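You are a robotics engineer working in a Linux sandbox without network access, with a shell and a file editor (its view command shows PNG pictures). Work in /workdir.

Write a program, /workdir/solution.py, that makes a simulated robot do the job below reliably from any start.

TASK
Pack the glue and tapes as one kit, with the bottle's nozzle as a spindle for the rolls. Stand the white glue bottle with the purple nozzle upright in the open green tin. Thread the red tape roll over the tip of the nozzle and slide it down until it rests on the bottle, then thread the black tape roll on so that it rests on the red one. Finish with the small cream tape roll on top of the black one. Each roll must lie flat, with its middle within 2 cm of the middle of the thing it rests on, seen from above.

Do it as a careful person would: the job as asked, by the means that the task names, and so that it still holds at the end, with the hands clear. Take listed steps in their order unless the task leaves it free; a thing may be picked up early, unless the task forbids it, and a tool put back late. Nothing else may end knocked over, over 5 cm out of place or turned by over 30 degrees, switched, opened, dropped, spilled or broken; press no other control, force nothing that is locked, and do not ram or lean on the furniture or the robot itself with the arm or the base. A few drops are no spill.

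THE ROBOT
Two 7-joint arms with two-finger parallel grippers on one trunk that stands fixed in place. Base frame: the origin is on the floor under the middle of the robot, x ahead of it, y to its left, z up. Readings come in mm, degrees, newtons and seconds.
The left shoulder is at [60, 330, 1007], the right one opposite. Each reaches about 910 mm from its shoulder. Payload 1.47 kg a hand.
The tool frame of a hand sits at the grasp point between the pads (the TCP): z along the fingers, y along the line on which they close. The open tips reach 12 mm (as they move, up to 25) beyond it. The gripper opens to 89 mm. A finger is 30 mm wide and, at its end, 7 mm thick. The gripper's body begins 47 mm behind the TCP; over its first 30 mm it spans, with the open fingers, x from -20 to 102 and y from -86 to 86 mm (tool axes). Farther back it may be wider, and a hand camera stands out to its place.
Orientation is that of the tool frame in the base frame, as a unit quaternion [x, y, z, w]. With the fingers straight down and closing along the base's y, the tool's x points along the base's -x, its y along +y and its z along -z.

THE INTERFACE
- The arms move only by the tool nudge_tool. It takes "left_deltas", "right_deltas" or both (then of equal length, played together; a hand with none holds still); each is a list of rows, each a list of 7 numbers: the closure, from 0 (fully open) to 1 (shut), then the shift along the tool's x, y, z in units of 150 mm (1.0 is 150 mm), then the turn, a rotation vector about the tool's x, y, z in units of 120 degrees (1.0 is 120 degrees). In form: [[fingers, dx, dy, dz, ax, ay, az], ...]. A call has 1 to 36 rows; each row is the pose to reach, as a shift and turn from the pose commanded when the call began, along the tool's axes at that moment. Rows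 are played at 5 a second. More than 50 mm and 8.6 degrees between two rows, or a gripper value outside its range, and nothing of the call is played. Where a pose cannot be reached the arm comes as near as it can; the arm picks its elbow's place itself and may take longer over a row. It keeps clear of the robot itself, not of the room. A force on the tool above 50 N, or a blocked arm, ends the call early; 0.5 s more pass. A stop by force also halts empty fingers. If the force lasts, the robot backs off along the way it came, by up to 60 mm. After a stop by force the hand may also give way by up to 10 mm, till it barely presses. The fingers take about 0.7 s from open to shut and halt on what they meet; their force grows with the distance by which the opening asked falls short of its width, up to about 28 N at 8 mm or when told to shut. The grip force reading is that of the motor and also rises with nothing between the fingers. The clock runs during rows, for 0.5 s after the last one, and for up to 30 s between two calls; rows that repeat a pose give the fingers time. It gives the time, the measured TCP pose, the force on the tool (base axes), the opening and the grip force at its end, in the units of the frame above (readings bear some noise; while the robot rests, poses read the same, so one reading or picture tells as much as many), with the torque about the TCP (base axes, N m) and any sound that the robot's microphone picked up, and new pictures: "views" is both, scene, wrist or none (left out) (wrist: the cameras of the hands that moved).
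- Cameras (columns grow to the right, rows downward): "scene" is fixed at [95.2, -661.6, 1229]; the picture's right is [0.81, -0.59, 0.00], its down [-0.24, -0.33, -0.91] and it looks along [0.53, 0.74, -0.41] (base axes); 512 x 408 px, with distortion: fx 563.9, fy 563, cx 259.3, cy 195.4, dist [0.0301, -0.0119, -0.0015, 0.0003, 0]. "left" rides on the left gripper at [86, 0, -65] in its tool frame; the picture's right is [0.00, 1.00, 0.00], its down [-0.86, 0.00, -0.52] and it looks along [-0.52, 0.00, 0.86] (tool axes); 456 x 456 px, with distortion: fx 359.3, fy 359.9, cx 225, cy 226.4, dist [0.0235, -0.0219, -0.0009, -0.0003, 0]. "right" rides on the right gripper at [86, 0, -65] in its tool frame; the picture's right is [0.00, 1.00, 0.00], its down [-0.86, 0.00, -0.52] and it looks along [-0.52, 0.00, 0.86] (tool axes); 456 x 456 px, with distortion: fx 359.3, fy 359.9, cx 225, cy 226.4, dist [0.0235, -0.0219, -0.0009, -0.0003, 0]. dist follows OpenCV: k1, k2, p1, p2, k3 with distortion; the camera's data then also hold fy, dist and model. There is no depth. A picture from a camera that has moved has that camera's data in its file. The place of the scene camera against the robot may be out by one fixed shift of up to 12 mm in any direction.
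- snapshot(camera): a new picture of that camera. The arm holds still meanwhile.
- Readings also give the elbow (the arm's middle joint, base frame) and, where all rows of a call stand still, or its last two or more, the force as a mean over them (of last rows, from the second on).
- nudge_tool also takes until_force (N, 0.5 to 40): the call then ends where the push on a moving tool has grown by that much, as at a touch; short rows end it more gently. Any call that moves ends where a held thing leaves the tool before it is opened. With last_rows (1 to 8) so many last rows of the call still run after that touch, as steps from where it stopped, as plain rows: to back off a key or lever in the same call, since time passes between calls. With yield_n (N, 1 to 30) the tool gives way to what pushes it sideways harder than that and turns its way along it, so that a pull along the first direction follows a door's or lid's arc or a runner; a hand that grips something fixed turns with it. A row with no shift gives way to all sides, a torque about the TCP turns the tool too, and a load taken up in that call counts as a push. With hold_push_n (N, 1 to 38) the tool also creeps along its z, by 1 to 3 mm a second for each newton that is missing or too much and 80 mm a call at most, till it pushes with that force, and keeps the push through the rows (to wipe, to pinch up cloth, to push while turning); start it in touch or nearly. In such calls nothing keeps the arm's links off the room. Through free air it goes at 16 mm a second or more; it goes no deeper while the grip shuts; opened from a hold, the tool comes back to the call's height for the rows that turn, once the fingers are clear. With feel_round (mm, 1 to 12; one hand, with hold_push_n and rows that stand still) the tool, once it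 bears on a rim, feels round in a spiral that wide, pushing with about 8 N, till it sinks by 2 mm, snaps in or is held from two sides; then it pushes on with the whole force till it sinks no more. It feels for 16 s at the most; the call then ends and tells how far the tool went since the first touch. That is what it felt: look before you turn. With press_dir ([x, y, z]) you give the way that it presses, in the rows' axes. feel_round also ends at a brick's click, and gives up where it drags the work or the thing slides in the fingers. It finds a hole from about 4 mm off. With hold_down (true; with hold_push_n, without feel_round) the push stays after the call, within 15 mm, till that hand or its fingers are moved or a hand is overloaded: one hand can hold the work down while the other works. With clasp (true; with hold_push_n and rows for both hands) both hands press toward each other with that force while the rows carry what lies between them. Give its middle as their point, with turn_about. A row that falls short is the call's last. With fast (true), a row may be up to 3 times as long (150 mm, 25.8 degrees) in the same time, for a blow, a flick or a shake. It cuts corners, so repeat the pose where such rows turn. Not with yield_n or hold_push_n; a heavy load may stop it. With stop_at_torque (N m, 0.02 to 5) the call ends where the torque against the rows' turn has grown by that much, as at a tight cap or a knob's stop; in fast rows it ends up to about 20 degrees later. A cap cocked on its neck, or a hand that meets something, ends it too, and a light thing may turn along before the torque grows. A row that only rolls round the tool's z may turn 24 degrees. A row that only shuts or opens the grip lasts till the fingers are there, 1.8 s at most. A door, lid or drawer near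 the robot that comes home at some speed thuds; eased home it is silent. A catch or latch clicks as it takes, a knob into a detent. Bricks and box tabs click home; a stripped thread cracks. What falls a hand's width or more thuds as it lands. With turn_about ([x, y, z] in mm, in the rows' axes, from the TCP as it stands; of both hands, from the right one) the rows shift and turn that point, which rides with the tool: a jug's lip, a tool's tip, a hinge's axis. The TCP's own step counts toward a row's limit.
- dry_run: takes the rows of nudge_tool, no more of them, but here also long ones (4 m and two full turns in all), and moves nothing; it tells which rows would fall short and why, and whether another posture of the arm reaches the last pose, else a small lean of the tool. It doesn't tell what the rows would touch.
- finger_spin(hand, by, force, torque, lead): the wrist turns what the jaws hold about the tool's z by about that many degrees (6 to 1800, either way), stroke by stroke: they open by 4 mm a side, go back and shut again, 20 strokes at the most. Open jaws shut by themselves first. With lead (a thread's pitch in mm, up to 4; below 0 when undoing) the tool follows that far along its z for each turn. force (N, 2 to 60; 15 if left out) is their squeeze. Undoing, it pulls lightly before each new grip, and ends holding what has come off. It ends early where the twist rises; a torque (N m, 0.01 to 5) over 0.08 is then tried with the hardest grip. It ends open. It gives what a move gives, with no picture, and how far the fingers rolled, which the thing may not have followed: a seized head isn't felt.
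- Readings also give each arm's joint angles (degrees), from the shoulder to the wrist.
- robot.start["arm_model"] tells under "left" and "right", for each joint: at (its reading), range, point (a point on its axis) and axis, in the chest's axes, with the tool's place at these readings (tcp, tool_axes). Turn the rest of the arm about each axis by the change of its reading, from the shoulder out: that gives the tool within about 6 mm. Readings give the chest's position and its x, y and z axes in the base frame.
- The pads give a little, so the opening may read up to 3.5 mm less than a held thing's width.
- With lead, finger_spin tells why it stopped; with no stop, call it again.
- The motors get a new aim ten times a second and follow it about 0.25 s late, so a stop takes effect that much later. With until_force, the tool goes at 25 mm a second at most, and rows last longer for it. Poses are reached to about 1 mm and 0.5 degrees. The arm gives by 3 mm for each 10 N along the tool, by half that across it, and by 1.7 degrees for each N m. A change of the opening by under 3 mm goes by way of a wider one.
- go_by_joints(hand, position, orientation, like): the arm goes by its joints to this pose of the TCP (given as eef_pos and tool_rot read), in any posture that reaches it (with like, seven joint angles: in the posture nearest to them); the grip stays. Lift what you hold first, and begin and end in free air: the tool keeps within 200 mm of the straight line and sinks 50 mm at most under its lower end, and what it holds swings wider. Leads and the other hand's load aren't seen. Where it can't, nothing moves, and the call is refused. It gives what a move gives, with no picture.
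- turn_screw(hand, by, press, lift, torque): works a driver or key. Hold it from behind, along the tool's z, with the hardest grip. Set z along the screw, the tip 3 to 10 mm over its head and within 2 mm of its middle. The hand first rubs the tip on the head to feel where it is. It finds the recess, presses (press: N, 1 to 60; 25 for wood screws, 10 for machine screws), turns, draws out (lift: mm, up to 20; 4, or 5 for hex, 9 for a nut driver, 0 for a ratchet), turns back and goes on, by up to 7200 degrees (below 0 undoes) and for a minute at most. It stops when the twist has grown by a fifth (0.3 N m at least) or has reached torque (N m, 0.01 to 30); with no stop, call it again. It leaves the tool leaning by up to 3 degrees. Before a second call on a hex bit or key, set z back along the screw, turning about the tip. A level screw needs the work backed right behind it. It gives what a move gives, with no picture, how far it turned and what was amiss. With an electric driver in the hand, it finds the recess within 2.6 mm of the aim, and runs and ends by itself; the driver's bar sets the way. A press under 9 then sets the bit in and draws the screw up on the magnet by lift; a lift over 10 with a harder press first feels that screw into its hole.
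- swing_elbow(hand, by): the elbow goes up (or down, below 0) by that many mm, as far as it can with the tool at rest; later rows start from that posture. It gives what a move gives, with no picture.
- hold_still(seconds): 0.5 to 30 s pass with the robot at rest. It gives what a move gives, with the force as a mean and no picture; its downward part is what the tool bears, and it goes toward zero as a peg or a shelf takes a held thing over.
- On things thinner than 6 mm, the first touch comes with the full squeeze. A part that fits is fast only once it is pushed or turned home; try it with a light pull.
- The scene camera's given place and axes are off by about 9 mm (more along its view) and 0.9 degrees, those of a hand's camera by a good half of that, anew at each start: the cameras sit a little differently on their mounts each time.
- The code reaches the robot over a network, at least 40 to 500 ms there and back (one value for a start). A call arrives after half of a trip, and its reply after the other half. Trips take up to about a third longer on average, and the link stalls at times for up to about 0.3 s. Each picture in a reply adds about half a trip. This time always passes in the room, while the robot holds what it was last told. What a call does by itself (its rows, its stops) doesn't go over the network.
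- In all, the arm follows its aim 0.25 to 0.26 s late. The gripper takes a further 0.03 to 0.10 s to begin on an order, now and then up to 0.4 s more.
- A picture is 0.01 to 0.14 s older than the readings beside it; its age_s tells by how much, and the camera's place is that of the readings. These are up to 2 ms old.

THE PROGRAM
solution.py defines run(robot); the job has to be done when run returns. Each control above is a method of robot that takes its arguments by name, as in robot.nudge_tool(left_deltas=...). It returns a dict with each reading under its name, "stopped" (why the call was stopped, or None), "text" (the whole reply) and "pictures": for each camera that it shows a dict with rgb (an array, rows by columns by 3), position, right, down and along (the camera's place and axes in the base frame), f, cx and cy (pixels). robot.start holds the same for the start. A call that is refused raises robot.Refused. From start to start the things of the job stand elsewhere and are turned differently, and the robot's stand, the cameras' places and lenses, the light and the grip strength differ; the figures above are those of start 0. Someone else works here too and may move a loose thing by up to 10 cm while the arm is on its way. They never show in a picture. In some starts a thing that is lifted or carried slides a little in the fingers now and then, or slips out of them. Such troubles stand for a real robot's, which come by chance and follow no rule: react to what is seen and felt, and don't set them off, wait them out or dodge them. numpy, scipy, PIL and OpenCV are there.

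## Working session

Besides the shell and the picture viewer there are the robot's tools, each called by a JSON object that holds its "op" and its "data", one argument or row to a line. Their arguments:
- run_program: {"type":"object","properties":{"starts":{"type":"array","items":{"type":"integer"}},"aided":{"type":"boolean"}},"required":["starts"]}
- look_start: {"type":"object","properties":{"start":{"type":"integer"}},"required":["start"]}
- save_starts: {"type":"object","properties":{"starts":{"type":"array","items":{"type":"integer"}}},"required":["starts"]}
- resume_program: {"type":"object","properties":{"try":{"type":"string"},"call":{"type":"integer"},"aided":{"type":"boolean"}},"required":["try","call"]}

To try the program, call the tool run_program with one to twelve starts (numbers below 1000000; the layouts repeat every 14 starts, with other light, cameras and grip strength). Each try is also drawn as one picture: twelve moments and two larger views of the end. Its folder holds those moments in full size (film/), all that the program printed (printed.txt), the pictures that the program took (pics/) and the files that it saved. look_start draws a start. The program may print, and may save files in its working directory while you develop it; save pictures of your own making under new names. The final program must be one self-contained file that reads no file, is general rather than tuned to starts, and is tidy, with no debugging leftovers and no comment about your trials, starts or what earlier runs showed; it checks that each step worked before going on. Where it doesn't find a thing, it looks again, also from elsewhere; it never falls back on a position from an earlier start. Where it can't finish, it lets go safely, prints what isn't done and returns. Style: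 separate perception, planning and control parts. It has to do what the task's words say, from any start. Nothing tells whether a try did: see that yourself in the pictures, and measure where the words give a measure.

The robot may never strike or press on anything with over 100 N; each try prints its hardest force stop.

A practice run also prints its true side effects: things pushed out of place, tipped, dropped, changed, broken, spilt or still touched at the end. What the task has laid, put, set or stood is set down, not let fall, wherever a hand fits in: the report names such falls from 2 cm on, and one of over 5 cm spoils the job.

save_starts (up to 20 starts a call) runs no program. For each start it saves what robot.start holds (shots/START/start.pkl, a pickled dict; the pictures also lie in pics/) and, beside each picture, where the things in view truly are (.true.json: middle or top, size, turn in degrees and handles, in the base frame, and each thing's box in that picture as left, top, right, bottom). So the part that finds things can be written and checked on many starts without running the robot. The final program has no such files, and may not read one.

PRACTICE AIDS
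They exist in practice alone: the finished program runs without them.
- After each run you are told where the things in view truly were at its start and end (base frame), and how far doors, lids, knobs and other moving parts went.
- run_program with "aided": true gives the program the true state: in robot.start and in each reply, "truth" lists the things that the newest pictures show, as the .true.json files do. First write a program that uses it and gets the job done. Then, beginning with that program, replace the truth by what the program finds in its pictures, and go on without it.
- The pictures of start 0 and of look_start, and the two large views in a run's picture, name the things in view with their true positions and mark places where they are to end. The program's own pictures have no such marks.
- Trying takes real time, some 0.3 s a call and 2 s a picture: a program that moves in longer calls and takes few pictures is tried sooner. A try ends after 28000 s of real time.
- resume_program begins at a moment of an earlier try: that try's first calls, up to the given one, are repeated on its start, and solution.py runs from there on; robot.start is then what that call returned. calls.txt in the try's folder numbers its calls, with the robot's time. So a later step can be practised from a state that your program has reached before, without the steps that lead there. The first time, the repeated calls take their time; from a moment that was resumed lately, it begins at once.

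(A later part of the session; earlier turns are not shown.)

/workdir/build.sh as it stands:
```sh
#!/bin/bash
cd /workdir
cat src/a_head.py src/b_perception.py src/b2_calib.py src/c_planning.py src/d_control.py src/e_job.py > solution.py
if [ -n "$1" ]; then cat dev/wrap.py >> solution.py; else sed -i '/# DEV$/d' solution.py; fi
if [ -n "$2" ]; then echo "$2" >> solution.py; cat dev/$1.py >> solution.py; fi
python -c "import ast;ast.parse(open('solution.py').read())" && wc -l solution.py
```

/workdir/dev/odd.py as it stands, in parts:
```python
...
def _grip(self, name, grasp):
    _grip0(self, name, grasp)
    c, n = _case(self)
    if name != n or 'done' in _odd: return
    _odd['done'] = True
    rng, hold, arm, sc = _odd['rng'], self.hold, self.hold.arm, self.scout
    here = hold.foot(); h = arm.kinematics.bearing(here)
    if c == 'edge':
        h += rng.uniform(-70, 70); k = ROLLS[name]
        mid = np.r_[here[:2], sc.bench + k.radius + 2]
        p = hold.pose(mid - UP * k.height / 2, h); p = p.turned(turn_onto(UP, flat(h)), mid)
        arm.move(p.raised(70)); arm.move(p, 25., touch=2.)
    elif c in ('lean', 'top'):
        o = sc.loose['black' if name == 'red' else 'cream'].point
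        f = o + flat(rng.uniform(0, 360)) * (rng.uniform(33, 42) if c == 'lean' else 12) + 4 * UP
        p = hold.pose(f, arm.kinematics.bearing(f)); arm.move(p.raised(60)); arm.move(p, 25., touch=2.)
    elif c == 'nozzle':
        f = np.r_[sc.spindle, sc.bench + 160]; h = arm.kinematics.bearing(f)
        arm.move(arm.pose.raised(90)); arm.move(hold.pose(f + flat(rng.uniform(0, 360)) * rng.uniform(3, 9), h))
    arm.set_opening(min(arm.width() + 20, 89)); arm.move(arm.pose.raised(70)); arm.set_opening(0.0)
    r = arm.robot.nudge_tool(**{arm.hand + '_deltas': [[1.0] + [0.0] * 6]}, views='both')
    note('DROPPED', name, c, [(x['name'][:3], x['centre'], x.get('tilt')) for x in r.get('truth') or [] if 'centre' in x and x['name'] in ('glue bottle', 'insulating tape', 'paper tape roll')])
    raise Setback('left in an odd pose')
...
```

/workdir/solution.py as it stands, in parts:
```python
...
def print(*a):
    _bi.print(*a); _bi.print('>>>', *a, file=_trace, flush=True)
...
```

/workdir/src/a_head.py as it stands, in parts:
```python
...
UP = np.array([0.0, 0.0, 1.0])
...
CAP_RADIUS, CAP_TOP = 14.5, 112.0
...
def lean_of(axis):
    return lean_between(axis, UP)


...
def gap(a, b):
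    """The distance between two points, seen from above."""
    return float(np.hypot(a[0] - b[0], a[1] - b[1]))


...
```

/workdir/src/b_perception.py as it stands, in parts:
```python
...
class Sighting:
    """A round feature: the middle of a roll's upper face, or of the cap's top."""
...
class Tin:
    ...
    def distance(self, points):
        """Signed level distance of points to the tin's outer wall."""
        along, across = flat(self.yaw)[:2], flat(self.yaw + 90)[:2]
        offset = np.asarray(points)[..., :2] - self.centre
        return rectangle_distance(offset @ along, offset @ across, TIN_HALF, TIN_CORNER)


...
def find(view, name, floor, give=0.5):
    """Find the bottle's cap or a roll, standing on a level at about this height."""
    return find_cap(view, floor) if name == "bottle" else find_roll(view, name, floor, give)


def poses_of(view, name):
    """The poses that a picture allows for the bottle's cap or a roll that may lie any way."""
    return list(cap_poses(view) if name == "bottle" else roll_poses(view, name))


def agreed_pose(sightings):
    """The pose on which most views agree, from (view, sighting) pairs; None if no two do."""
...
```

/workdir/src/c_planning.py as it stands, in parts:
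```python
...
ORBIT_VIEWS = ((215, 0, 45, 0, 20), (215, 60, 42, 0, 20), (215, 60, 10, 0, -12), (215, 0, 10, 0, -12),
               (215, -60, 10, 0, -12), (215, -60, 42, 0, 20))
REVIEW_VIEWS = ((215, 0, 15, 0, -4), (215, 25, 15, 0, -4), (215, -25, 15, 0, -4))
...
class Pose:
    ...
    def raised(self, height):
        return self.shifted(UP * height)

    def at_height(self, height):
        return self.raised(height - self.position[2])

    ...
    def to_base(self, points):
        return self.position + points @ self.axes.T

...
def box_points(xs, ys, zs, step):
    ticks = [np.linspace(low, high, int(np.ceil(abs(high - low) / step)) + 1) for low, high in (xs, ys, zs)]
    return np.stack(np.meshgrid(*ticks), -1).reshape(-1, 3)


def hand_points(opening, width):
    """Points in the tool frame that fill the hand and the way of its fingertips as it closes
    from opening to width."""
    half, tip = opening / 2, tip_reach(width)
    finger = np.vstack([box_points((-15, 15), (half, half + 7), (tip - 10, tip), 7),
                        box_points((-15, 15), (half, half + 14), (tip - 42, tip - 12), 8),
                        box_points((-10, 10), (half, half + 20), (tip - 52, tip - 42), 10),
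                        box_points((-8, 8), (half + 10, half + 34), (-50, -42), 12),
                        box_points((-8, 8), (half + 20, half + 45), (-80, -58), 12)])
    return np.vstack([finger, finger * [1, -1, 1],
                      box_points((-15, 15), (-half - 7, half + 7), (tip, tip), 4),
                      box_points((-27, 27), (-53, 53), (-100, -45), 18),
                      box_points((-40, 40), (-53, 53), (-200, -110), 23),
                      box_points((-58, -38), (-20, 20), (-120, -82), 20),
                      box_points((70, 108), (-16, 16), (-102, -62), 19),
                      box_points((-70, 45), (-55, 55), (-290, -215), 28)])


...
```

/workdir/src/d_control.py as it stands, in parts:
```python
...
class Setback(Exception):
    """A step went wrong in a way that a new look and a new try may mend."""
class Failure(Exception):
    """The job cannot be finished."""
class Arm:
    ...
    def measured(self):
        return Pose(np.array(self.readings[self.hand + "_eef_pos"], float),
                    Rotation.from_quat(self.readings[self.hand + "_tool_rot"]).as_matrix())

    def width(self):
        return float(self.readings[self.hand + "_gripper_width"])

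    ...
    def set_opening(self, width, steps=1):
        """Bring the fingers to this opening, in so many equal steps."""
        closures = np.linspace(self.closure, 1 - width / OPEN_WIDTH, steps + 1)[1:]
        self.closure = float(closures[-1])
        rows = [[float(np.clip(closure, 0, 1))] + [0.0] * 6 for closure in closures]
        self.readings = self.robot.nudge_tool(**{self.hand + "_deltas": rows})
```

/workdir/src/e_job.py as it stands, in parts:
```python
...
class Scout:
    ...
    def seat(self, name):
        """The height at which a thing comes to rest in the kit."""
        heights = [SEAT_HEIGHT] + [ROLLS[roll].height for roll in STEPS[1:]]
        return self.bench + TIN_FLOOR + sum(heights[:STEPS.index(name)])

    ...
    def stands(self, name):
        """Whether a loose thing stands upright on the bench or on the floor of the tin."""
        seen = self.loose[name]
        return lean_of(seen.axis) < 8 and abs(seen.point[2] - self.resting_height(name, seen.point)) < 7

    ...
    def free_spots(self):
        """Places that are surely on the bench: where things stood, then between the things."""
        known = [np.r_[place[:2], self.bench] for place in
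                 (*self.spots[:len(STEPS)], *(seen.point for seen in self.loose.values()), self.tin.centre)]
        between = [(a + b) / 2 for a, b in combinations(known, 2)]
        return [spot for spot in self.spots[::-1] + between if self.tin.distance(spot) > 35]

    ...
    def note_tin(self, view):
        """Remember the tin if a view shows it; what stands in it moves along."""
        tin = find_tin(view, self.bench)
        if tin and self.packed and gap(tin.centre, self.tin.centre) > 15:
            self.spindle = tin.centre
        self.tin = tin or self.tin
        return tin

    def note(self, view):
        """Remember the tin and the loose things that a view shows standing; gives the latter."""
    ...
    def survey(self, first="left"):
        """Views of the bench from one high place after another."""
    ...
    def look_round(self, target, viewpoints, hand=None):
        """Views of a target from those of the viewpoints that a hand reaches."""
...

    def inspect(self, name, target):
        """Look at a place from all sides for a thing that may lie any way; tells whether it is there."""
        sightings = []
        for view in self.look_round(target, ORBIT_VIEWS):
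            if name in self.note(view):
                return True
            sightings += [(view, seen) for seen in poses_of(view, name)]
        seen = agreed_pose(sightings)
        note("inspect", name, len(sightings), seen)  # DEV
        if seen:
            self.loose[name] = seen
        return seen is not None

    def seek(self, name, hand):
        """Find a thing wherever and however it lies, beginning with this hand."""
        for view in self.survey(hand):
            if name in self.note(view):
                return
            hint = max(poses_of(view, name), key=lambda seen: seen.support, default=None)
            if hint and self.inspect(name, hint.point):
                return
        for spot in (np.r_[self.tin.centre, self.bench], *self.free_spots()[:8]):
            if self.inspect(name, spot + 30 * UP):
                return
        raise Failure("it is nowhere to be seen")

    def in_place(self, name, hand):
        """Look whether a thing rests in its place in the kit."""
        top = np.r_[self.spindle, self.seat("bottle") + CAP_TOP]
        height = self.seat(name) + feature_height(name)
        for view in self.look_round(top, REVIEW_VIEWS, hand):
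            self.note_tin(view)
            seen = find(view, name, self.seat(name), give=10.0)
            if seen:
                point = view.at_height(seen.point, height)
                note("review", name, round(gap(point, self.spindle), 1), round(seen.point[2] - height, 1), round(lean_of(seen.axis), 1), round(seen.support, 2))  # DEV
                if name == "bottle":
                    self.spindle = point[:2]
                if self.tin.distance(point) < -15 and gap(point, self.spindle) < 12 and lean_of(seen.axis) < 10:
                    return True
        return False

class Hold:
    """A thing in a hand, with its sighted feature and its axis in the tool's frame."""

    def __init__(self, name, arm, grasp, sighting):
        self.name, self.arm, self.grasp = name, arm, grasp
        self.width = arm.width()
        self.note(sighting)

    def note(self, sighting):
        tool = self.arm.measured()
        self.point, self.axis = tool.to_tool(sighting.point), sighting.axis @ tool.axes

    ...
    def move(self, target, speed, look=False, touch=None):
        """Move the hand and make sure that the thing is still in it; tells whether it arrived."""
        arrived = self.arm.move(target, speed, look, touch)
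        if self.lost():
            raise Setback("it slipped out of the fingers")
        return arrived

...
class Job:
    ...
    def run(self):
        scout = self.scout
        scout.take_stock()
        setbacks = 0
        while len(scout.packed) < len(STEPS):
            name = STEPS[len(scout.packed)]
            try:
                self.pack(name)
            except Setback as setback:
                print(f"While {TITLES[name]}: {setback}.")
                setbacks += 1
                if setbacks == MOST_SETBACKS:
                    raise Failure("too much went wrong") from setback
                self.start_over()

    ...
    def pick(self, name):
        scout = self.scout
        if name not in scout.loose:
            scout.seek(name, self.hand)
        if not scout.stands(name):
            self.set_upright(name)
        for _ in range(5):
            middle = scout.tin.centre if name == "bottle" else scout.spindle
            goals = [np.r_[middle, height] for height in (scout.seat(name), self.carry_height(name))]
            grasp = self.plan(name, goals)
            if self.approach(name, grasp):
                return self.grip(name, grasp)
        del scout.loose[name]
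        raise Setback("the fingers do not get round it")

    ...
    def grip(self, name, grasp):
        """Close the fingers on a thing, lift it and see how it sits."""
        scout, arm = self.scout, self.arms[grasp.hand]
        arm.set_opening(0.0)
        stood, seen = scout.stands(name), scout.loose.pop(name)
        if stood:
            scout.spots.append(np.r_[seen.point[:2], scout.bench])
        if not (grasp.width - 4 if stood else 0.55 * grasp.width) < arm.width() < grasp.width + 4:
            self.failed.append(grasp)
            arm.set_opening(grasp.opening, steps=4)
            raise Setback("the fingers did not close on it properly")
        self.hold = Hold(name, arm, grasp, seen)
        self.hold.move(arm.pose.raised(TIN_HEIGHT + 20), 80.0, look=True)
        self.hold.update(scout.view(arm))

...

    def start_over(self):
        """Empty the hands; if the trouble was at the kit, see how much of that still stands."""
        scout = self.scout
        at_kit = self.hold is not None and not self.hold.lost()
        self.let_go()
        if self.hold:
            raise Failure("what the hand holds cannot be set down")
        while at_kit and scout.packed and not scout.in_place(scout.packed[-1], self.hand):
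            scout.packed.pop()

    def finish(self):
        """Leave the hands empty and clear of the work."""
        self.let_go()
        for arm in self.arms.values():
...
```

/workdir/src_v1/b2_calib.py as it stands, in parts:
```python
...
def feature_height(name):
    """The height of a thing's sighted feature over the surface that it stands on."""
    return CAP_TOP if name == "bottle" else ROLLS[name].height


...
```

```bash
cd /workdir && python - <<'EOF'
p='src/c_planning.py'; s=open(p).read()
s=s.replace('''    finger = np.vstack([box_points((-15, 15), (half, half + 7), (tip - 10, tip), 7),
''','''    finger = np.vstack([box_points((-15, 15), (width / 2, half + 7), (tip, tip), 4),
                        box_points((-15, 15), (half, half + 7), (tip - 10, tip), 7),
''')
s=s.replace('''                      box_points((-15, 15), (-half - 7, half + 7), (tip, tip), 4),
''','')
open(p,'w').write(s)

p='src/e_job.py'; s=open(p).read()
a=s.index('    def inspect(self'); b=s.index('class Hold:')
s=s[:a]+'''    def inspect(self, name, target):
        """Look at a place from all sides for a thing that may lie any way; tells if it is there."""
        self.loose.pop(name, None)
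        sightings = []
        for view in self.look_round(target, ORBIT_VIEWS):
            self.note(view)
            sightings += [(view, seen) for seen in poses_of(view, name)]
        seen = agreed_pose(sightings)
        note("inspect", name, len(sightings), seen)  # DEV
        if seen:
            self.loose[name] = seen
        return name in self.loose

    def seek(self, name, hand):
        """Find a thing wherever and however it lies, beginning with this hand."""
        on_nozzle = self.packed and self.in_place(name, hand)
        if on_nozzle:
            self.loose[name] = on_nozzle
            return
        for view in self.survey(hand):
            if name in self.note(view):
                return
            hint = max(poses_of(view, name), key=lambda seen: seen.support, default=None)
            if hint and self.inspect(name, hint.point):
                return
        for spot in (np.r_[self.tin.centre, self.bench], *self.free_spots()[:8]):
            if self.inspect(name, spot + 30 * UP):
                return
        raise Failure("it is nowhere to be seen")

    def in_place(self, name, hand):
        """Look whether a thing rests in its place in the kit; if so, gives its sighting."""
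        top = np.r_[self.spindle, self.seat("bottle") + CAP_TOP]
        height = self.seat(name) + feature_height(name)
        for view in self.look_round(top, REVIEW_VIEWS, hand):
            self.note_tin(view)
            seen = find(view, name, self.seat(name), give=10.0)
            if seen:
                point = view.at_height(seen.point, height)
                note("review", name, round(gap(point, self.spindle), 1), round(seen.point[2] - height, 1), round(lean_of(seen.axis), 1), round(seen.support, 2))  # DEV
                if name == "bottle":
                    self.spindle = point[:2]
                if self.tin.distance(point) < -15 and gap(point, self.spindle) < 12 and lean_of(seen.axis) < 10:
                    return Sighting(point, seen.axis, seen.support)
        return None


'''+s[b:]
s=s.replace('''        for _ in range(5):
            middle =''','''        for _ in range(4):
            middle =''')
s=s.replace("        del scout.loose[name]\n        raise Setback(\"the fingers","        raise Setback(\"the fingers")
s=s.replace("            del scout.loose[name]\n","")
s=s.replace("                self.start_over()","                self.start_over(name)")
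s=s.replace('''        stood, seen = scout.stands(name), scout.loose.pop(name)
        if stood:
            scout.spots.append(np.r_[seen.point[:2], scout.bench])
        if not (grasp.width - 4 if stood else 0.55 * grasp.width) < arm.width() < grasp.width + 4:
            self.failed.append(grasp)
            arm.set_opening(grasp.opening, steps=4)
            raise Setback("the fingers did not close on it properly")
''','''        stood = scout.stands(name)
        if not (grasp.width - 4 if stood else 0.55 * grasp.width) < arm.width() < grasp.width + 4:
            self.failed.append(grasp)
            arm.set_opening(grasp.opening, steps=4)
            raise Setback("the fingers did not close on it properly")
        seen = scout.loose.pop(name)
        if stood:
            scout.spots.append(np.r_[seen.point[:2], scout.bench])
''')
s=s.replace('''    def start_over(self):
        """Empty the hands; if the trouble was at the kit, see how much of that still stands."""''','''    def start_over(self, name):
        """Empty the hands and look at the thing anew; if the trouble was at the kit,
        see how much of that still stands."""''')
s=s.replace('''            scout.packed.pop()

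''','''            scout.packed.pop()
        if name in scout.loose:
            scout.inspect(name, scout.loose[name].point)

''')
open(p,'w').write(s)
EOF
grep -n "del scout" src/e_job.py; python - <<'EOF'
p='/workdir/dev/odd.py'; s=open(p).read()
s=s.replace("arm.move(p.raised(70)); arm.move(p, 25., touch=2.)","arm.move(p.raised(70)); arm.move(p.raised(10)); arm.move(p.raised(-8), 10., touch=2.); note('edge', arm.readings['stopped'], arm.measured().to_base(hold.point), arm.measured().axes @ hold.axis)")
s=s.replace("arm.set_opening(min(arm.width() + 20, 89));","arm.set_opening(min(arm.width() + 24, 89), steps=6);")
open(p,'w').write(s)
EOF
./build.sh odd "SEED=0; MOST_SETBACKS=6; CASES=[('edge','red'),('edge','cream'),('edge','black'),('lean','red'),('top','red'),('lean','black'),('nozzle','red'),('nozzle','black'),('nozzle','cream')]"; sed -n '/left in an odd/q;p' runs/018_start7/trace.txt | tail -14 | cut -c1-200
```

```text
1644 solution.py
#43 pick/approach/feel_down l t125.7 [596, 352, 779] w82.6 Fz0.4 pic
#44 _grip/grip/set_opening l t129.1 [596, 352, 779] w61.0 Fz0.9
#45 _grip/grip l t130.7 [597, 352, 848] w61.0 Fz-0.8 pic
      T glu [686, 25, 824] t0 | ins [606, 353, 829] t0 | ins [719, 455, 759] t0 | pap [673, -317, 760] t0 | bat [685, 24, 775] t0
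#46 pack/pick/_grip l t134.4 [619, 354, 859] w61.0 Fz-0.2 left hand out of rea:row 15 (row 15: the arm is stretched; short by 3.0 mm and 3.0 degrees)
      T glu [686, 25, 824] t0 | ins [602, 353, 847] t81 | ins [719, 455, 759] t0 | pap [673, -317, 760] t0 | bat [685, 24, 775] t0
#47 pack/pick/_grip l t135.4 [618, 355, 855] w61.0 Fz-0.7 left hand out of rea:row 2 (row 2: the arm is stretched; short by 5.0 mm and 1.0 degrees)
      T glu [686, 25, 824] t0 | ins [601, 353, 843] t81 | ins [719, 455, 759] t0 | pap [673, -317, 760] t0 | bat [685, 24, 775] t0
#48 pick/_grip/set_opening l t136.4 [618, 355, 855] w80.8 Fz0.2
      T glu [686, 25, 824] t0 | ins [677, 363, 759] t180 | ins [719, 455, 759] t0 | pap [673, -317, 760] t0 | bat [685, 24, 775] t0
#49 pack/pick/_grip l t137.4 [617, 354, 873] w80.8 Fz0.1 left hand out of rea:row 2 (row 2: the arm is stretched; short by 35.0 mm and 0.0 degrees)
#50 pick/_grip/set_opening l t138.7 [616, 354, 872] w0.0 Fz-0.5
#51 pack/pick/_grip l t139.5 [616, 354, 872] w0.0 Fz-0.2 pic
... DROPPED red edge [('glu', [686.0, 25.0, 824.0], 0), ('ins', [677.0, 363.0, 759.0], 180), ('ins', [719.0, 455.0, 759.0], 0), ('pap', [673.0, -317.0, 760.0], 0)]
```

{"op": "run_program", "data": {
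  "starts": [0,2,4,7,10,11,5,9,13],
  "aided": true
}}

```text
start 0: the program ran to its end; ended at 288 s after 125 calls; force stops 0; side effects: none; picture: runs/019_start0/film.png
truly, at the start (base frame, mm): glue bottle middle [535.0, -128.0, 820.0], turned -100.0 degrees; battery tin top [597.0, 68.0, 754.0], turned 46.0 degrees; insulating tape middle [617.0, 265.0, 759.0], turned 96.0 degrees; insulating tape middle [733.0, 253.0, 759.0], turned 41.0 degrees; paper tape roll middle [610.0, -310.0, 760.0], turned 150.0 degrees; battery tin middle [597.0, 68.0, 775.0], turned 46.0 degrees
truly, at the end (base frame, mm): glue bottle middle [598.0, 68.0, 824.0], turned -87.0 degrees; battery tin top [597.0, 68.0, 754.0], turned 46.0 degrees; insulating tape middle [598.0, 68.0, 845.0], turned 77.0 degrees; insulating tape middle [598.0, 67.0, 864.0], turned 21.0 degrees; paper tape roll middle [598.0, 67.0, 884.0], turned 178.0 degrees; anticlockwise propeller middle [739.0, 685.0, 980.0], turned -90.0 degrees; front left motor middle [739.0, 685.0, 948.0], turned to 0.0 degrees (shut 0.0, open 360.0)
truly, parts that move: transmitter power switch slides from 0 (shut) to 8 (open) mm: 0 at the start, 0 to 0 on the way, 0 at the end; roll trim slider slides from -8 (shut) to 8 (open) mm: -0 at the start, -0 to -0 on the way, -0 at the end; pitch stick turns from 0 (shut) to 24 (open) degrees: 0 at the start, 0 to 0 on the way, 0 at the end; yaw trim slider slides from -8 (shut) to 8 (open) mm: -0 at the start, -0 to -0 on the way, -0 at the end; pitch trim slider slides from -8 (shut) to 8 (open) mm: -0 at the start, -0 to -0 on the way, -0 at the end; roll gimbal turns from 0 (shut) to 24 (open) degrees: -0 at the start, -0 to -0 on the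 way, -0 at the end; throttle stick turns from -24 (shut) to 24 (open) degrees: -24 at the start, -24 to -24 on the way, -24 at the end; throttle trim slider slides from -8 (shut) to 8 (open) mm: -0 at the start, -0 to -0 on the way, -0 at the end
While laying the cream roll on the black one: left in an odd pose.

start 2: the program ran to its end; ended at 274 s after 128 calls; force stops 0; side effects: none; picture: runs/019_start2/film.png
truly, at the start (base frame, mm): glue bottle middle [695.0, -245.0, 820.0], turned -152.0 degrees; battery tin top [582.0, 17.0, 754.0], turned -19.0 degrees; insulating tape middle [649.0, 161.0, 759.0], turned 13.0 degrees; insulating tape middle [542.0, 185.0, 759.0], turned 24.0 degrees; paper tape roll middle [534.0, -112.0, 760.0], turned -95.0 degrees; battery tin middle [582.0, 17.0, 775.0], turned -19.0 degrees
truly, at the end (base frame, mm): glue bottle middle [583.0, 17.0, 824.0], turned -127.0 degrees; battery tin top [582.0, 17.0, 754.0], turned -19.0 degrees; insulating tape middle [583.0, 17.0, 845.0], turned -11.0 degrees; insulating tape middle [583.0, 16.0, 864.0], turned 11.0 degrees; paper tape roll middle [583.0, 16.0, 884.0], turned -85.0 degrees
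truly, parts that move: transmitter power switch slides from 0 (shut) to 8 (open) mm: 0 at the start, 0 to 0 on the way, 0 at the end; roll trim slider slides from -8 (shut) to 8 (open) mm: -0 at the start, -0 to -0 on the way, -0 at the end; bind button slides from 0 (shut) to 2 (open) mm: -0 at the start, -0 to -0 on the way, -0 at the end; pitch stick turns from 0 (shut) to 24 (open) degrees: 0 at the start, 0 to 0 on the way, 0 at the end; yaw trim slider slides from -8 (shut) to 8 (open) mm: -0 at the start, -0 to -0 on the way, -0 at the end; roll gimbal turns from 0 (shut) to 24 (open) degrees: -0 at the start, -0 to -0 on the way, -0 at the end
While threading the red roll onto the bottle: left in an odd pose.

start 4: the program ran to its end; ended at 363 s after 139 calls; force stops 0; side effects: none; picture: runs/019_start4/film.png
truly, at the start (base frame, mm): glue bottle middle [715.0, -363.0, 820.0], turned -178.0 degrees; battery tin top [666.0, 21.0, 754.0], turned -125.0 degrees; insulating tape middle [671.0, 258.0, 759.0], turned 140.0 degrees; insulating tape middle [862.0, 298.0, 759.0], turned -89.0 degrees; paper tape roll middle [698.0, -278.0, 760.0], turned 83.0 degrees; battery tin middle [666.0, 21.0, 775.0], turned -125.0 degrees
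truly, at the end (base frame, mm): glue bottle middle [666.0, 21.0, 824.0], turned -143.0 degrees; battery tin top [666.0, 21.0, 754.0], turned -125.0 degrees; insulating tape middle [666.0, 21.0, 845.0], turned 138.0 degrees; insulating tape middle [666.0, 20.0, 864.0], turned -113.0 degrees; paper tape roll middle [666.0, 20.0, 884.0], turned 108.0 degrees
truly, parts that move: transmitter power switch slides from 0 (shut) to 8 (open) mm: 0 at the start, 0 to 0 on the way, 0 at the end; bind button slides from 0 (shut) to 2 (open) mm: -0 at the start, -0 to -0 on the way, -0 at the end; roll trim slider slides from -8 (shut) to 8 (open) mm: -0 at the start, -0 to -0 on the way, -0 at the end; pitch stick turns from 0 (shut) to 24 (open) degrees: 0 at the start, 0 to 0 on the way, 0 at the end; pitch trim slider slides from -8 (shut) to 8 (open) mm: -0 at the start, -0 to -0 on the way, -0 at the end; throttle trim slider slides from -8 (shut) to 8 (open) mm: -0 at the start, -0 to -0 on the way, -0 at the end; roll gimbal turns from 0 (shut) to 24 (open) degrees: -0 at the start, -0 to -0 on the way, -0 at the end; right channel knob turns from 0 (shut) to 270 (open) degrees: 0 at the start, 0 to 0 on the way, 0 at the end
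While threading the red roll onto the bottle: left in an odd pose.
While threading the red roll onto the bottle: no hand can get at it.

start 7: the program ran to its end; ended at 280 s after 125 calls; force stops 0; side effects: none; picture: runs/019_start7/film.png
truly, at the start (base frame, mm): glue bottle middle [706.0, -168.0, 820.0], turned 56.0 degrees; battery tin top [685.0, 24.0, 754.0], turned 130.0 degrees; insulating tape middle [605.0, 352.0, 759.0], turned -69.0 degrees; insulating tape middle [719.0, 455.0, 759.0], turned 11.0 degrees; paper tape roll middle [673.0, -317.0, 760.0], turned 163.0 degrees; battery tin middle [685.0, 24.0, 775.0], turned 130.0 degrees
truly, at the end (base frame, mm): glue bottle middle [687.0, 24.0, 824.0], turned 72.0 degrees; battery tin top [685.0, 24.0, 754.0], turned 130.0 degrees; insulating tape middle [687.0, 24.0, 845.0], turned -87.0 degrees; insulating tape middle [687.0, 24.0, 864.0], turned -26.0 degrees; paper tape roll middle [686.0, 23.0, 884.0], turned -169.0 degrees
truly, parts that move: transmitter power switch slides from 0 (shut) to 8 (open) mm: 0 at the start, 0 to 0 on the way, 0 at the end
While threading the red roll onto the bottle: left in an odd pose.

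start 10: the program ran to its end; ended at 358 s after 151 calls; force stops 0; side effects: none; picture: runs/019_start10/film.png
truly, at the start (base frame, mm): glue bottle middle [827.0, -253.0, 820.0], turned -6.0 degrees; battery tin top [674.0, 28.0, 754.0], turned 117.0 degrees; insulating tape middle [720.0, 222.0, 759.0], turned 12.0 degrees; insulating tape middle [723.0, 428.0, 759.0], turned -92.0 degrees; paper tape roll middle [759.0, -270.0, 760.0], turned -166.0 degrees
truly, at the end (base frame, mm): glue bottle middle [676.0, 26.0, 824.0], turned 19.0 degrees; insulating tape middle [676.0, 25.0, 845.0], turned 31.0 degrees; insulating tape middle [677.0, 25.0, 864.0], turned -126.0 degrees; paper tape roll middle [676.0, 24.0, 884.0], turned -142.0 degrees
truly, parts that move: transmitter power switch slides from 0 (shut) to 8 (open) mm: 0 at the start, 0 to 0 on the way, 0 at the end; roll trim slider slides from -8 (shut) to 8 (open) mm: -0 at the start, -0 to -0 on the way, -0 at the end; bind button slides from 0 (shut) to 2 (open) mm: -0 at the start, -0 to -0 on the way, -0 at the end; pitch stick turns from 0 (shut) to 24 (open) degrees: 0 at the start, 0 to 0 on the way, 0 at the end; yaw trim slider slides from -8 (shut) to 8 (open) mm: -0 at the start, -0 to -0 on the way, -0 at the end; pitch trim slider slides from -8 (shut) to 8 (open) mm: -0 at the start, -0 to -0 on the way, -0 at the end; roll gimbal turns from 0 (shut) to 24 (open) degrees: -0 at the start, -0 to -0 on the way, -0 at the end; throttle trim slider slides from -8 (shut) to 8 (open) mm: -0 at the start, -0 to -0 on the way, -0 at the end
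While threading the red roll onto the bottle: left in an odd pose.

start 11: the program ran to its end; ended at 281 s after 117 calls; force stops 0; side effects: none; picture: runs/019_start11/film.png
truly, at the start (base frame, mm): glue bottle middle [668.0, -79.0, 820.0], turned -65.0 degrees; battery tin top [525.0, 64.0, 754.0], turned 20.0 degrees; insulating tape middle [580.0, 314.0, 759.0], turned 139.0 degrees; insulating tape middle [640.0, 454.0, 759.0], turned -107.0 degrees; paper tape roll middle [594.0, -70.0, 760.0], turned 28.0 degrees; battery tin middle [525.0, 64.0, 775.0], turned 20.0 degrees
truly, at the end (base frame, mm): glue bottle middle [525.0, 63.0, 824.0], turned -47.0 degrees; battery tin top [525.0, 64.0, 754.0], turned 20.0 degrees; insulating tape middle [525.0, 63.0, 844.0], turned 110.0 degrees; insulating tape middle [526.0, 63.0, 864.0], turned -126.0 degrees; paper tape roll middle [525.0, 62.0, 884.0], turned 41.0 degrees
truly, parts that move: transmitter power switch slides from 0 (shut) to 8 (open) mm: 0 at the start, 0 to 0 on the way, 0 at the end; roll trim slider slides from -8 (shut) to 8 (open) mm: -0 at the start, -0 to -0 on the way, -0 at the end; roll gimbal turns from 0 (shut) to 24 (open) degrees: -0 at the start, -0 to -0 on the way, -0 at the end; yaw trim slider slides from -8 (shut) to 8 (open) mm: -0 at the start, -0 to -0 on the way, -0 at the end; bind button slides from 0 (shut) to 2 (open) mm: -0 at the start, -0 to -0 on the way, -0 at the end; sprung minus contact slides from 0 (shut) to 5 (open) mm: -0 at the start, -0 to -0 on the way, -0 at the end; throttle stick turns from -24 (shut) to 24 (open) degrees: -24 at the start, -24 to -24 on the way, -24 at the end
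While threading the black roll onto the red one: left in an odd pose.

start 5: the program ran to its end; ended at 388 s after 156 calls; force stops 0; side effects: none; picture: runs/019_start5/film.png
truly, at the start (base frame, mm): glue bottle middle [640.0, -120.0, 820.0], turned 93.0 degrees; battery tin top [645.0, 33.0, 754.0], turned 15.0 degrees; insulating tape middle [788.0, 250.0, 759.0], turned 110.0 degrees; insulating tape middle [613.0, 321.0, 759.0], turned -153.0 degrees; paper tape roll middle [725.0, -306.0, 760.0], turned -112.0 degrees; battery tin middle [645.0, 33.0, 775.0], turned 15.0 degrees
truly, at the end (base frame, mm): glue bottle middle [644.0, 33.0, 824.0], turned 111.0 degrees; battery tin top [645.0, 33.0, 754.0], turned 15.0 degrees; insulating tape middle [645.0, 33.0, 844.0], turned 89.0 degrees; insulating tape middle [644.0, 32.0, 863.0], turned -167.0 degrees; paper tape roll middle [643.0, 32.0, 883.0], turned -63.0 degrees
truly, parts that move: transmitter power switch slides from 0 (shut) to 8 (open) mm: 0 at the start, 0 to 0 on the way, 0 at the end; roll trim slider slides from -8 (shut) to 8 (open) mm: -0 at the start, -0 to -0 on the way, -0 at the end; pitch stick turns from 0 (shut) to 24 (open) degrees: 0 at the start, 0 to 0 on the way, 0 at the end; front left motor turns from 0 (shut) to 360 (open) degrees: 0 at the start, 0 to 0 on the way, 0 at the end; right channel knob turns from 0 (shut) to 270 (open) degrees: 0 at the start, 0 to 0 on the way, 0 at the end; antenna turns from 0 (shut) to 90 (open) degrees: 0 at the start, 0 to 0 on the way, 0 at the end; left channel knob turns from 0 (shut) to 270 (open) degrees: 0 at the start, 0 to 0 on the way, 0 at the end; sprung minus contact slides from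 0 (shut) to 5 (open) mm: -0 at the start, -0 to -0 on the way, -0 at the end
While laying the cream roll on the black one: left in an odd pose.
While laying the cream roll on the black one: it slipped out of the fingers.
While laying the cream roll on the black one: it slipped out of the fingers.

start 9: the program ran to its end; ended at 266 s after 114 calls; force stops 0; side effects: none; picture: runs/019_start9/film.png
truly, at the start (base frame, mm): glue bottle middle [626.0, -53.0, 820.0], turned 173.0 degrees; battery tin top [713.0, 91.0, 754.0], turned 90.0 degrees; insulating tape middle [648.0, 357.0, 759.0], turned 65.0 degrees; insulating tape middle [615.0, 246.0, 759.0], turned -137.0 degrees; paper tape roll middle [653.0, -151.0, 760.0], turned -136.0 degrees; battery tin middle [713.0, 91.0, 775.0], turned 90.0 degrees
truly, at the end (base frame, mm): glue bottle middle [714.0, 90.0, 824.0], turned -177.0 degrees; battery tin top [713.0, 91.0, 754.0], turned 90.0 degrees; insulating tape middle [714.0, 90.0, 845.0], turned 52.0 degrees; insulating tape middle [714.0, 90.0, 864.0], turned -155.0 degrees; paper tape roll middle [714.0, 89.0, 884.0], turned -120.0 degrees
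truly, parts that move: transmitter power switch slides from 0 (shut) to 8 (open) mm: 0 at the start, 0 to 0 on the way, 0 at the end
While threading the red roll onto the bottle: left in an odd pose.

start 13: the program ran to its end; ended at 429 s after 153 calls; force stops 0; side effects: none; picture: runs/019_start13/film.png
truly, at the start (base frame, mm): glue bottle middle [723.0, -466.0, 820.0], turned 110.0 degrees; battery tin top [682.0, -139.0, 754.0], turned -122.0 degrees; insulating tape middle [869.0, 171.0, 759.0], turned -8.0 degrees; insulating tape middle [662.0, 149.0, 759.0], turned 118.0 degrees; paper tape roll middle [730.0, -353.0, 760.0], turned 41.0 degrees
truly, at the end (base frame, mm): glue bottle middle [683.0, -139.0, 824.0], turned 139.0 degrees; battery tin top [682.0, -139.0, 754.0], turned -122.0 degrees; insulating tape middle [683.0, -139.0, 845.0], turned -111.0 degrees; insulating tape middle [682.0, -140.0, 864.0], turned 98.0 degrees; paper tape roll middle [682.0, -140.0, 884.0], turned 60.0 degrees
truly, parts that move: transmitter power switch slides from 0 (shut) to 8 (open) mm: 0 at the start, 0 to 0 on the way, 0 at the end; roll trim slider slides from -8 (shut) to 8 (open) mm: -0 at the start, -0 to -0 on the way, -0 at the end; pitch stick turns from 0 (shut) to 24 (open) degrees: 0 at the start, 0 to 0 on the way, 0 at the end; bind button slides from 0 (shut) to 2 (open) mm: -0 at the start, -0 to -0 on the way, -0 at the end; yaw trim slider slides from -8 (shut) to 8 (open) mm: -0 at the start, -0 to -0 on the way, -0 at the end; sprung minus contact slides from 0 (shut) to 5 (open) mm: -0 at the start, -0 to -0 on the way, -0 at the end; pitch trim slider slides from -8 (shut) to 8 (open) mm: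 -0 at the start, -0 to -0 on the way, -0 at the end; roll gimbal turns from 0 (shut) to 24 (open) degrees: -0 at the start, -0 to -0 on the way, -0 at the end
While threading the red roll onto the bottle: left in an odd pose.
```

```bash
cd /workdir && for r in runs/019_*; do echo == $r; grep -E "DROPPED|\.\.\. inspect |plan .*Grasp" $r/trace.txt | sed -n '/DROPPED/,$p' | sed -e 's/np.float64//; s/\(\.[0-9][0-9]\)[0-9]*/\1/g' | cut -c1-200 | head -3; done; grep -A1 "left the tool" runs/018_*/trace.txt runs/019_*/trace.txt | sed -e 's/stopped in row/row/; s/the held thing left the tool; the comm[a-z]*//; s/runs.//; s/.trace.txt//' | cut -c1-190
```

```text
== runs/019_start0
... DROPPED cream nozzle [('glu', [598.0, 68.0, 824.0], 0), ('ins', [599.0, 68.0, 845.0], 0), ('ins', [598.0, 68.0, 864.0], 0), ('pap', [595.0, 69.0, 884.0], 0)]
... plan cream Grasp(hand='left', heading=-26.07, tilt=25, height=3.0, width=43.0, opening=65.0)
... plan cream Grasp(hand='left', heading=-6.47, tilt=25, height=3.0, width=43.0, opening=65.0)
== runs/019_start10
... DROPPED red lean [('glu', [675.0, 26.0, 824.0], 0), ('ins', [761.0, 420.0, 773.0], 28), ('ins', [723.0, 428.0, 759.0], 0), ('pap', [759.0, -270.0, 760.0], 0)]
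... inspect red 46 Sighting(point=array([765.71, 419.46 , 781.07 ]), axis=array([ 0.45, -0.11,  0.88]), support=1.0)
... plan red Grasp(hand='left', heading=347.23, tilt=35, height=3.0, width=61.0, opening=83.0)
== runs/019_start11
... DROPPED black edge [('glu', [525.0, 63.0, 824.0], 0), ('ins', [525.0, 63.0, 845.0], 2), ('ins', [602.0, 440.0, 759.0], 0), ('pap', [594.0, -70.0, 760.0], 0)]
... plan black Grasp(hand='left', heading=11.41, tilt=15, height=3.0, width=61.0, opening=83.0)
... plan cream Grasp(hand='right', heading=26.01, tilt=15, height=3.0, width=43.0, opening=65.0)
== runs/019_start13
... DROPPED red lean [('glu', [683.0, -139.0, 824.0], 0), ('ins', [645.0, 110.0, 772.0], 27), ('ins', [662.0, 149.0, 759.0], 0), ('pap', [730.0, -353.0, 760.0], 0)]
... inspect red 60 Sighting(point=array([643.25, 106.65, 780.68]), axis=array([-0.18 , -0.40,  0.89]), support=0.98)
... plan red Grasp(hand='left', heading=69.05, tilt=20, height=3.0, width=61.0, opening=83.0)
== runs/019_start2
... DROPPED red nozzle [('glu', [583.0, 17.0, 824.0], 0), ('ins', [584.0, 18.0, 845.0], 5), ('ins', [542.0, 185.0, 759.0], 0), ('pap', [534.0, -112.0, 760.0], 0)]
... plan red Grasp(hand='right', heading=43.69, tilt=15, height=3.0, width=61.0, opening=83.0)
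... plan red Grasp(hand='right', heading=7.68, tilt=20, height=3.0, width=61.0, opening=83.0)
== runs/019_start4
... DROPPED red top [('glu', [666.0, 21.0, 824.0], 0), ('ins', [851.0, 302.0, 778.0], 0), ('ins', [862.0, 298.0, 759.0], 0), ('pap', [698.0, -278.0, 760.0], 0)]
... inspect red 69 Sighting(point=array([851.61, 303.22, 787.40]), axis=array([-0.01, -0.00,  0.99]), support=1.0)
... plan red Grasp(hand='left', heading=338.06, tilt=30, height=3.0, width=61.0, opening=83.0)
== runs/019_start5
... DROPPED cream nozzle [('glu', [645.0, 33.0, 824.0], 0), ('ins', [645.0, 33.0, 845.0], 0), ('ins', [644.0, 32.0, 864.0], 0), ('pap', [643.0, 31.0, 884.0], 0)]
... plan cream Grasp(hand='left', heading=-27.08, tilt=25, height=3.0, width=43.0, opening=65.0)
... plan cream Grasp(hand='left', heading=-6.32, tilt=25, height=3.0, width=43.0, opening=65.0)
== runs/019_start7
... DROPPED red edge [('glu', [687.0, 24.0, 824.0], 0), ('ins', [595.0, 299.0, 759.0], 0), ('ins', [719.0, 455.0, 759.0], 0), ('pap', [673.0, -317.0, 760.0], 0)]
... plan red Grasp(hand='left', heading=-3.28, tilt=15, height=3.0, width=61.0, opening=83.0)
... plan black Grasp(hand='left', heading=10.79, tilt=20, height=3.0, width=61.0, opening=83.0)
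== runs/019_start9
... DROPPED red edge [('glu', [714.0, 90.0, 824.0], 0), ('ins', [586.0, 352.0, 759.0], 0), ('ins', [615.0, 246.0, 759.0], 0), ('pap', [653.0, -151.0, 760.0], 0)]
... plan red Grasp(hand='left', heading=2.62, tilt=15, height=3.0, width=61.0, opening=83.0)
... plan black Grasp(hand='left', heading=-8.51, tilt=15, height=3.0, width=61.0, opening=83.0)
018_start1:#48 _grip/grip l t144.8 [707, 334, 848] w0.0 Fz-0.6 STOP row 5 (left hand):  pic
018_start1-      T glu [620, 19, 824] t0 | ins [716, 334, 759] t0 | ins [547, 154, 759] t0 | pap [514, 39, 760] t0
--
018_start1:#71 _grip/grip l t196.3 [616, 329, 847] w0.0 Fz-0.3 STOP row 5 (left hand):  pic
018_start1-      T glu [620, 19, 824] t0 | ins [610, 352, 759] t0 | ins [547, 154, 759] t0 | pap [514, 39, 760] t0 | bat [620, 20, 775] t0
--
018_start1:#109 put_aside/travel/travel l t296.0 [608, 352, 1000] w0.0 Fz-0.2 STOP stopped (left hand):  pose  heard:thud
018_start1-      T glu [620, 19, 824] t0 | ins [531, 290, 759] t180 | ins [547, 154, 759] t0 | pap [514, 39, 760] t0
--
019_start5:#114 put_aside/lower l t287.8 [780, 251, 836] w0.0 Fz-0.5 STOP row 1 (left hand): 
019_start5->>> While laying the cream roll on the black one: it slipped out of the fingers.
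--
019_start5:#131 aim/carry l t328.2 [666, 127, 940] w0.2 Fz-0.1 STOP row 8 (left hand):  heard:thud pic
019_start5-      T glu [645, 33, 824] t0 | ins [645, 33, 845] t0 | ins [644, 32, 864] t0 | pap [760, 228, 760] t0 | bat [645, 33, 775] t0
```

```bash
cd /workdir && rm -rf src_v2 && cp -r src src_v2 && ./build.sh && awk 'length>104{print FILENAME":"FNR": "length}' src/*.py | wc -l; grep -n '.\{105,\}' src/*.py | grep -v '# DEV' | cut -c1-190; python - <<'EOF'
import ast,re,collections
s=open('/workdir/solution.py').read(); t=ast.parse(s)
names=[n.name for n in ast.walk(t) if isinstance(n,(ast.FunctionDef,ast.ClassDef))]+[x.id for n in t.body if isinstance(n,ast.Assign) for tt in n.targets for x in ast.walk(tt) if isinstance(x,ast.Name)]+[a.asname or a.name for n in t.body if isinstance(n,(ast.Import,ast.ImportFrom)) for a in n.names]
print([n for n in names if len(re.findall(r'\b'+n+r'\b',s))<2])
print([n for n in names if len(re.findall(r'\b'+n+r'\b',s))==2])
EOF
```

```text
1553 solution.py
37
src/b_perception.py:89:        xs, ys = (np.arange(np.clip(seen.min(), low, high - 60), np.clip(seen.max(), low + 60, high) + 60, step)
src/b_perception.py:164:        profiles = view.sample(paleness(view, name), point + lines[:, None] * (radius + offsets)[:, None])
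src/b_perception.py:233:        if (sighting and abs(sighting.point[2] - height) < view.doubt + 0.03 * view.range_to(sighting.point)
src/b_perception.py:243:        contours, _ = cv2.findContours((image > level).astype(np.uint8), cv2.RETR_LIST, cv2.CHAIN_APPROX_NONE)
src/b_perception.py:256:                yield middle, radii[1] / view.focal, [unit(side * aside - squash * middle) for side in (1, -1)]
src/b_perception.py:299:    rings = [view.project(point + axis * (height - CAP_TOP) + radius * spokes(axis)) for height, radius in CAP_PROFILE]
src/b_perception.py:318:    return lambda x: cap_distance(view.origin, rays, x[:3], swung(axis, x[3:])) * view.focal / view.range_to(x[:3])
src/b_perception.py:419:                     if np.linalg.norm(other.point - one.point) < 25 and lean_between(other.axis, one.axis) < 20}.items())
src/b_perception.py:425:        return np.linalg.solve(sum(weights), sum(weight @ point for weight, point in zip(weights, points)))
src/b_perception.py:427:    group = max((agreeing(one) for _, one in sightings), key=lambda group: sum(seen.support for _, seen in group), default=[])
src/b_perception.py:430:    return Sighting(crossing(0.0), unit(crossing(25.0) - crossing(0.0)), min(seen.support for _, seen in group))
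src/b_perception.py:467:        hits = np.stack([view.at_height(view.origin + rays, bench + z) for z in np.linspace(2, TIN_HEIGHT, 7)])
src/b_perception.py:470:            return np.r_[Tin(x[:2], x[2]).distance(hits).min(axis=0) - 4 * np.tanh(x[3] / 4), 0.3 * x[3]]
src/b_perception.py:476:        sides = sum(np.sum(outward @ flat(tin.yaw + turn)[:2] > 0.97 * np.linalg.norm(outward, axis=1)) >= 6
src/b_perception.py:481:        if view.inside(view.project(middle), 70) and np.mean(inside > 0.5) > 0.3 and sides >= 3 and on_edge.mean() > 0.65 and np.mean(fit.fun > 6) < 0.05:
src/c_planning.py:94:        return pose, np.vstack([np.cross(axes, pose.position - np.array(points)).T / 300, np.transpose(axes)])
src/c_planning.py:110:            step = weights * (jacobian.T @ np.linalg.solve(jacobian @ jacobian.T + 0.002 * np.eye(6), error))
src/c_planning.py:119:        return max(0, 60 - joints[3]) / 20 + max(0, 20 - joints[5]) / 20 + max(0, abs(joints[4]) - 45) / 45
src/c_planning.py:138:    ticks = [np.linspace(low, high, int(np.ceil(abs(high - low) / step)) + 1) for low, high in (xs, ys, zs)]
src/c_planning.py:229:                yield (max(0, 14 - clear) / 4 + swing / 45 + abs(tilt - 25) / 25 + (22 - spare) / 12 + rank
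src/c_planning.py:250:            goal_strain[key] = max(arm.strain(grasp.upright_pose(goal, arm.bearing(goal))) for goal in goals)
src/c_planning.py:270:                strain = arm.strain(pose) + arm.strain(pose.at_height(surroundings.bench + TRAVEL_HEIGHT))
src/c_planning.py:272:                    options.append((strain / 2 + abs(swing) / 45 + max(0, 30 - clear) / 8 + rank / 3, spot, heading))
src/d_control.py:50:                 *(Rotation.from_matrix(self.pose.axes.T @ pose.axes).as_rotvec(degrees=True) / ROW_TURN)]
src/d_control.py:61:        count = int(max(1, np.linalg.norm(shift) / (speed * ROW_TIME), np.degrees(np.linalg.norm(turn)) / 5.0) + 0.99)
src/d_control.py:65:        poses = [Pose(start.position + share * shift, start.axes @ Rotation.from_rotvec(share * turn).as_matrix())
src/d_control.py:74:            raise Setback(f"the {self.hand} hand did not arrive ({self.readings['stopped'] or 'out of reach'})")
src/e_job.py:58:                 (*self.spots[:len(STEPS)], *(seen.point for seen in self.loose.values()), self.tin.centre)]
src/e_job.py:110:        place = Pose(np.array([430.0, arm.kinematics.side * 400, self.bench + SURVEY_HEIGHT]), tool_axes(0, 20))
src/e_job.py:162:        target = min((self.loose[name].point for name in ROLLS if name in self.loose), key=lambda p: gap(p, home))
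src/e_job.py:220:                if self.tin.distance(point) < -15 and gap(point, self.spindle) < 12 and lean_of(seen.axis) < 10:
src/e_job.py:261:        seen = refind_cap(view, point, axis) if self.name == "bottle" else refind_roll(view, self.name, point, axis)
src/e_job.py:327:        grasp = plan_grasp(chains, name, scout.loose[name], goals, scout.surroundings(name), self.failed)
src/e_job.py:493:                nozzle = np.r_[place[:2], min(seat + ROLLS[hold.name].height, floor + BOTTLE_HEIGHT - 3)]
src/e_job.py:494:                if (self.lower(ready, heading, 10.0) and self.touch_down(np.r_[ready[:2], seat], heading, look=True)
[]
['rectangle_distance', 'View', 'tamed', 'ring_edges', 'ellipses', 'roll_poses', 'cap_distance', 'cap_edges', 'cap_poses', 'refind_cap', 'nozzle_at', 'refind_roll', 'agreed_pose', 'green_mask', 'hull_edge', 'find_tin', 'tin_guesses', 'Kinematics', 'Surroundings', 'Grasp', 'grip_places', 'clear_grasps', 'plan_grasp', 'plan_set_down', 'Arm', 'Scout', 'Hold', 'Job', 'from_above', 'agreeing', 'residuals', 'turned', '_play', 'take_stock', 'seek', 'pack', 'pick', 'approach', 'set_upright', 'thread', 'start_over', 'finish', 'WORK_AREA', 'TIN_CORNER', 'CAP_AREA', 'SEAT_HEIGHT', 'CAMERA_PLACE', 'CAMERA_PITCH', 'CARRY_HEIGHT', 'SURVEY_SPOTS', 'ORBIT_VIEWS', 'REVIEW_VIEWS', 'CALIBRATION_VIEWS', 'ROW_TIME', 'ROW_SHIFT', 'ROW_TURN', 'TOUCH_FORCE', 'MOST_SETBACKS', 'combinations', 'map_coordinates']
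```

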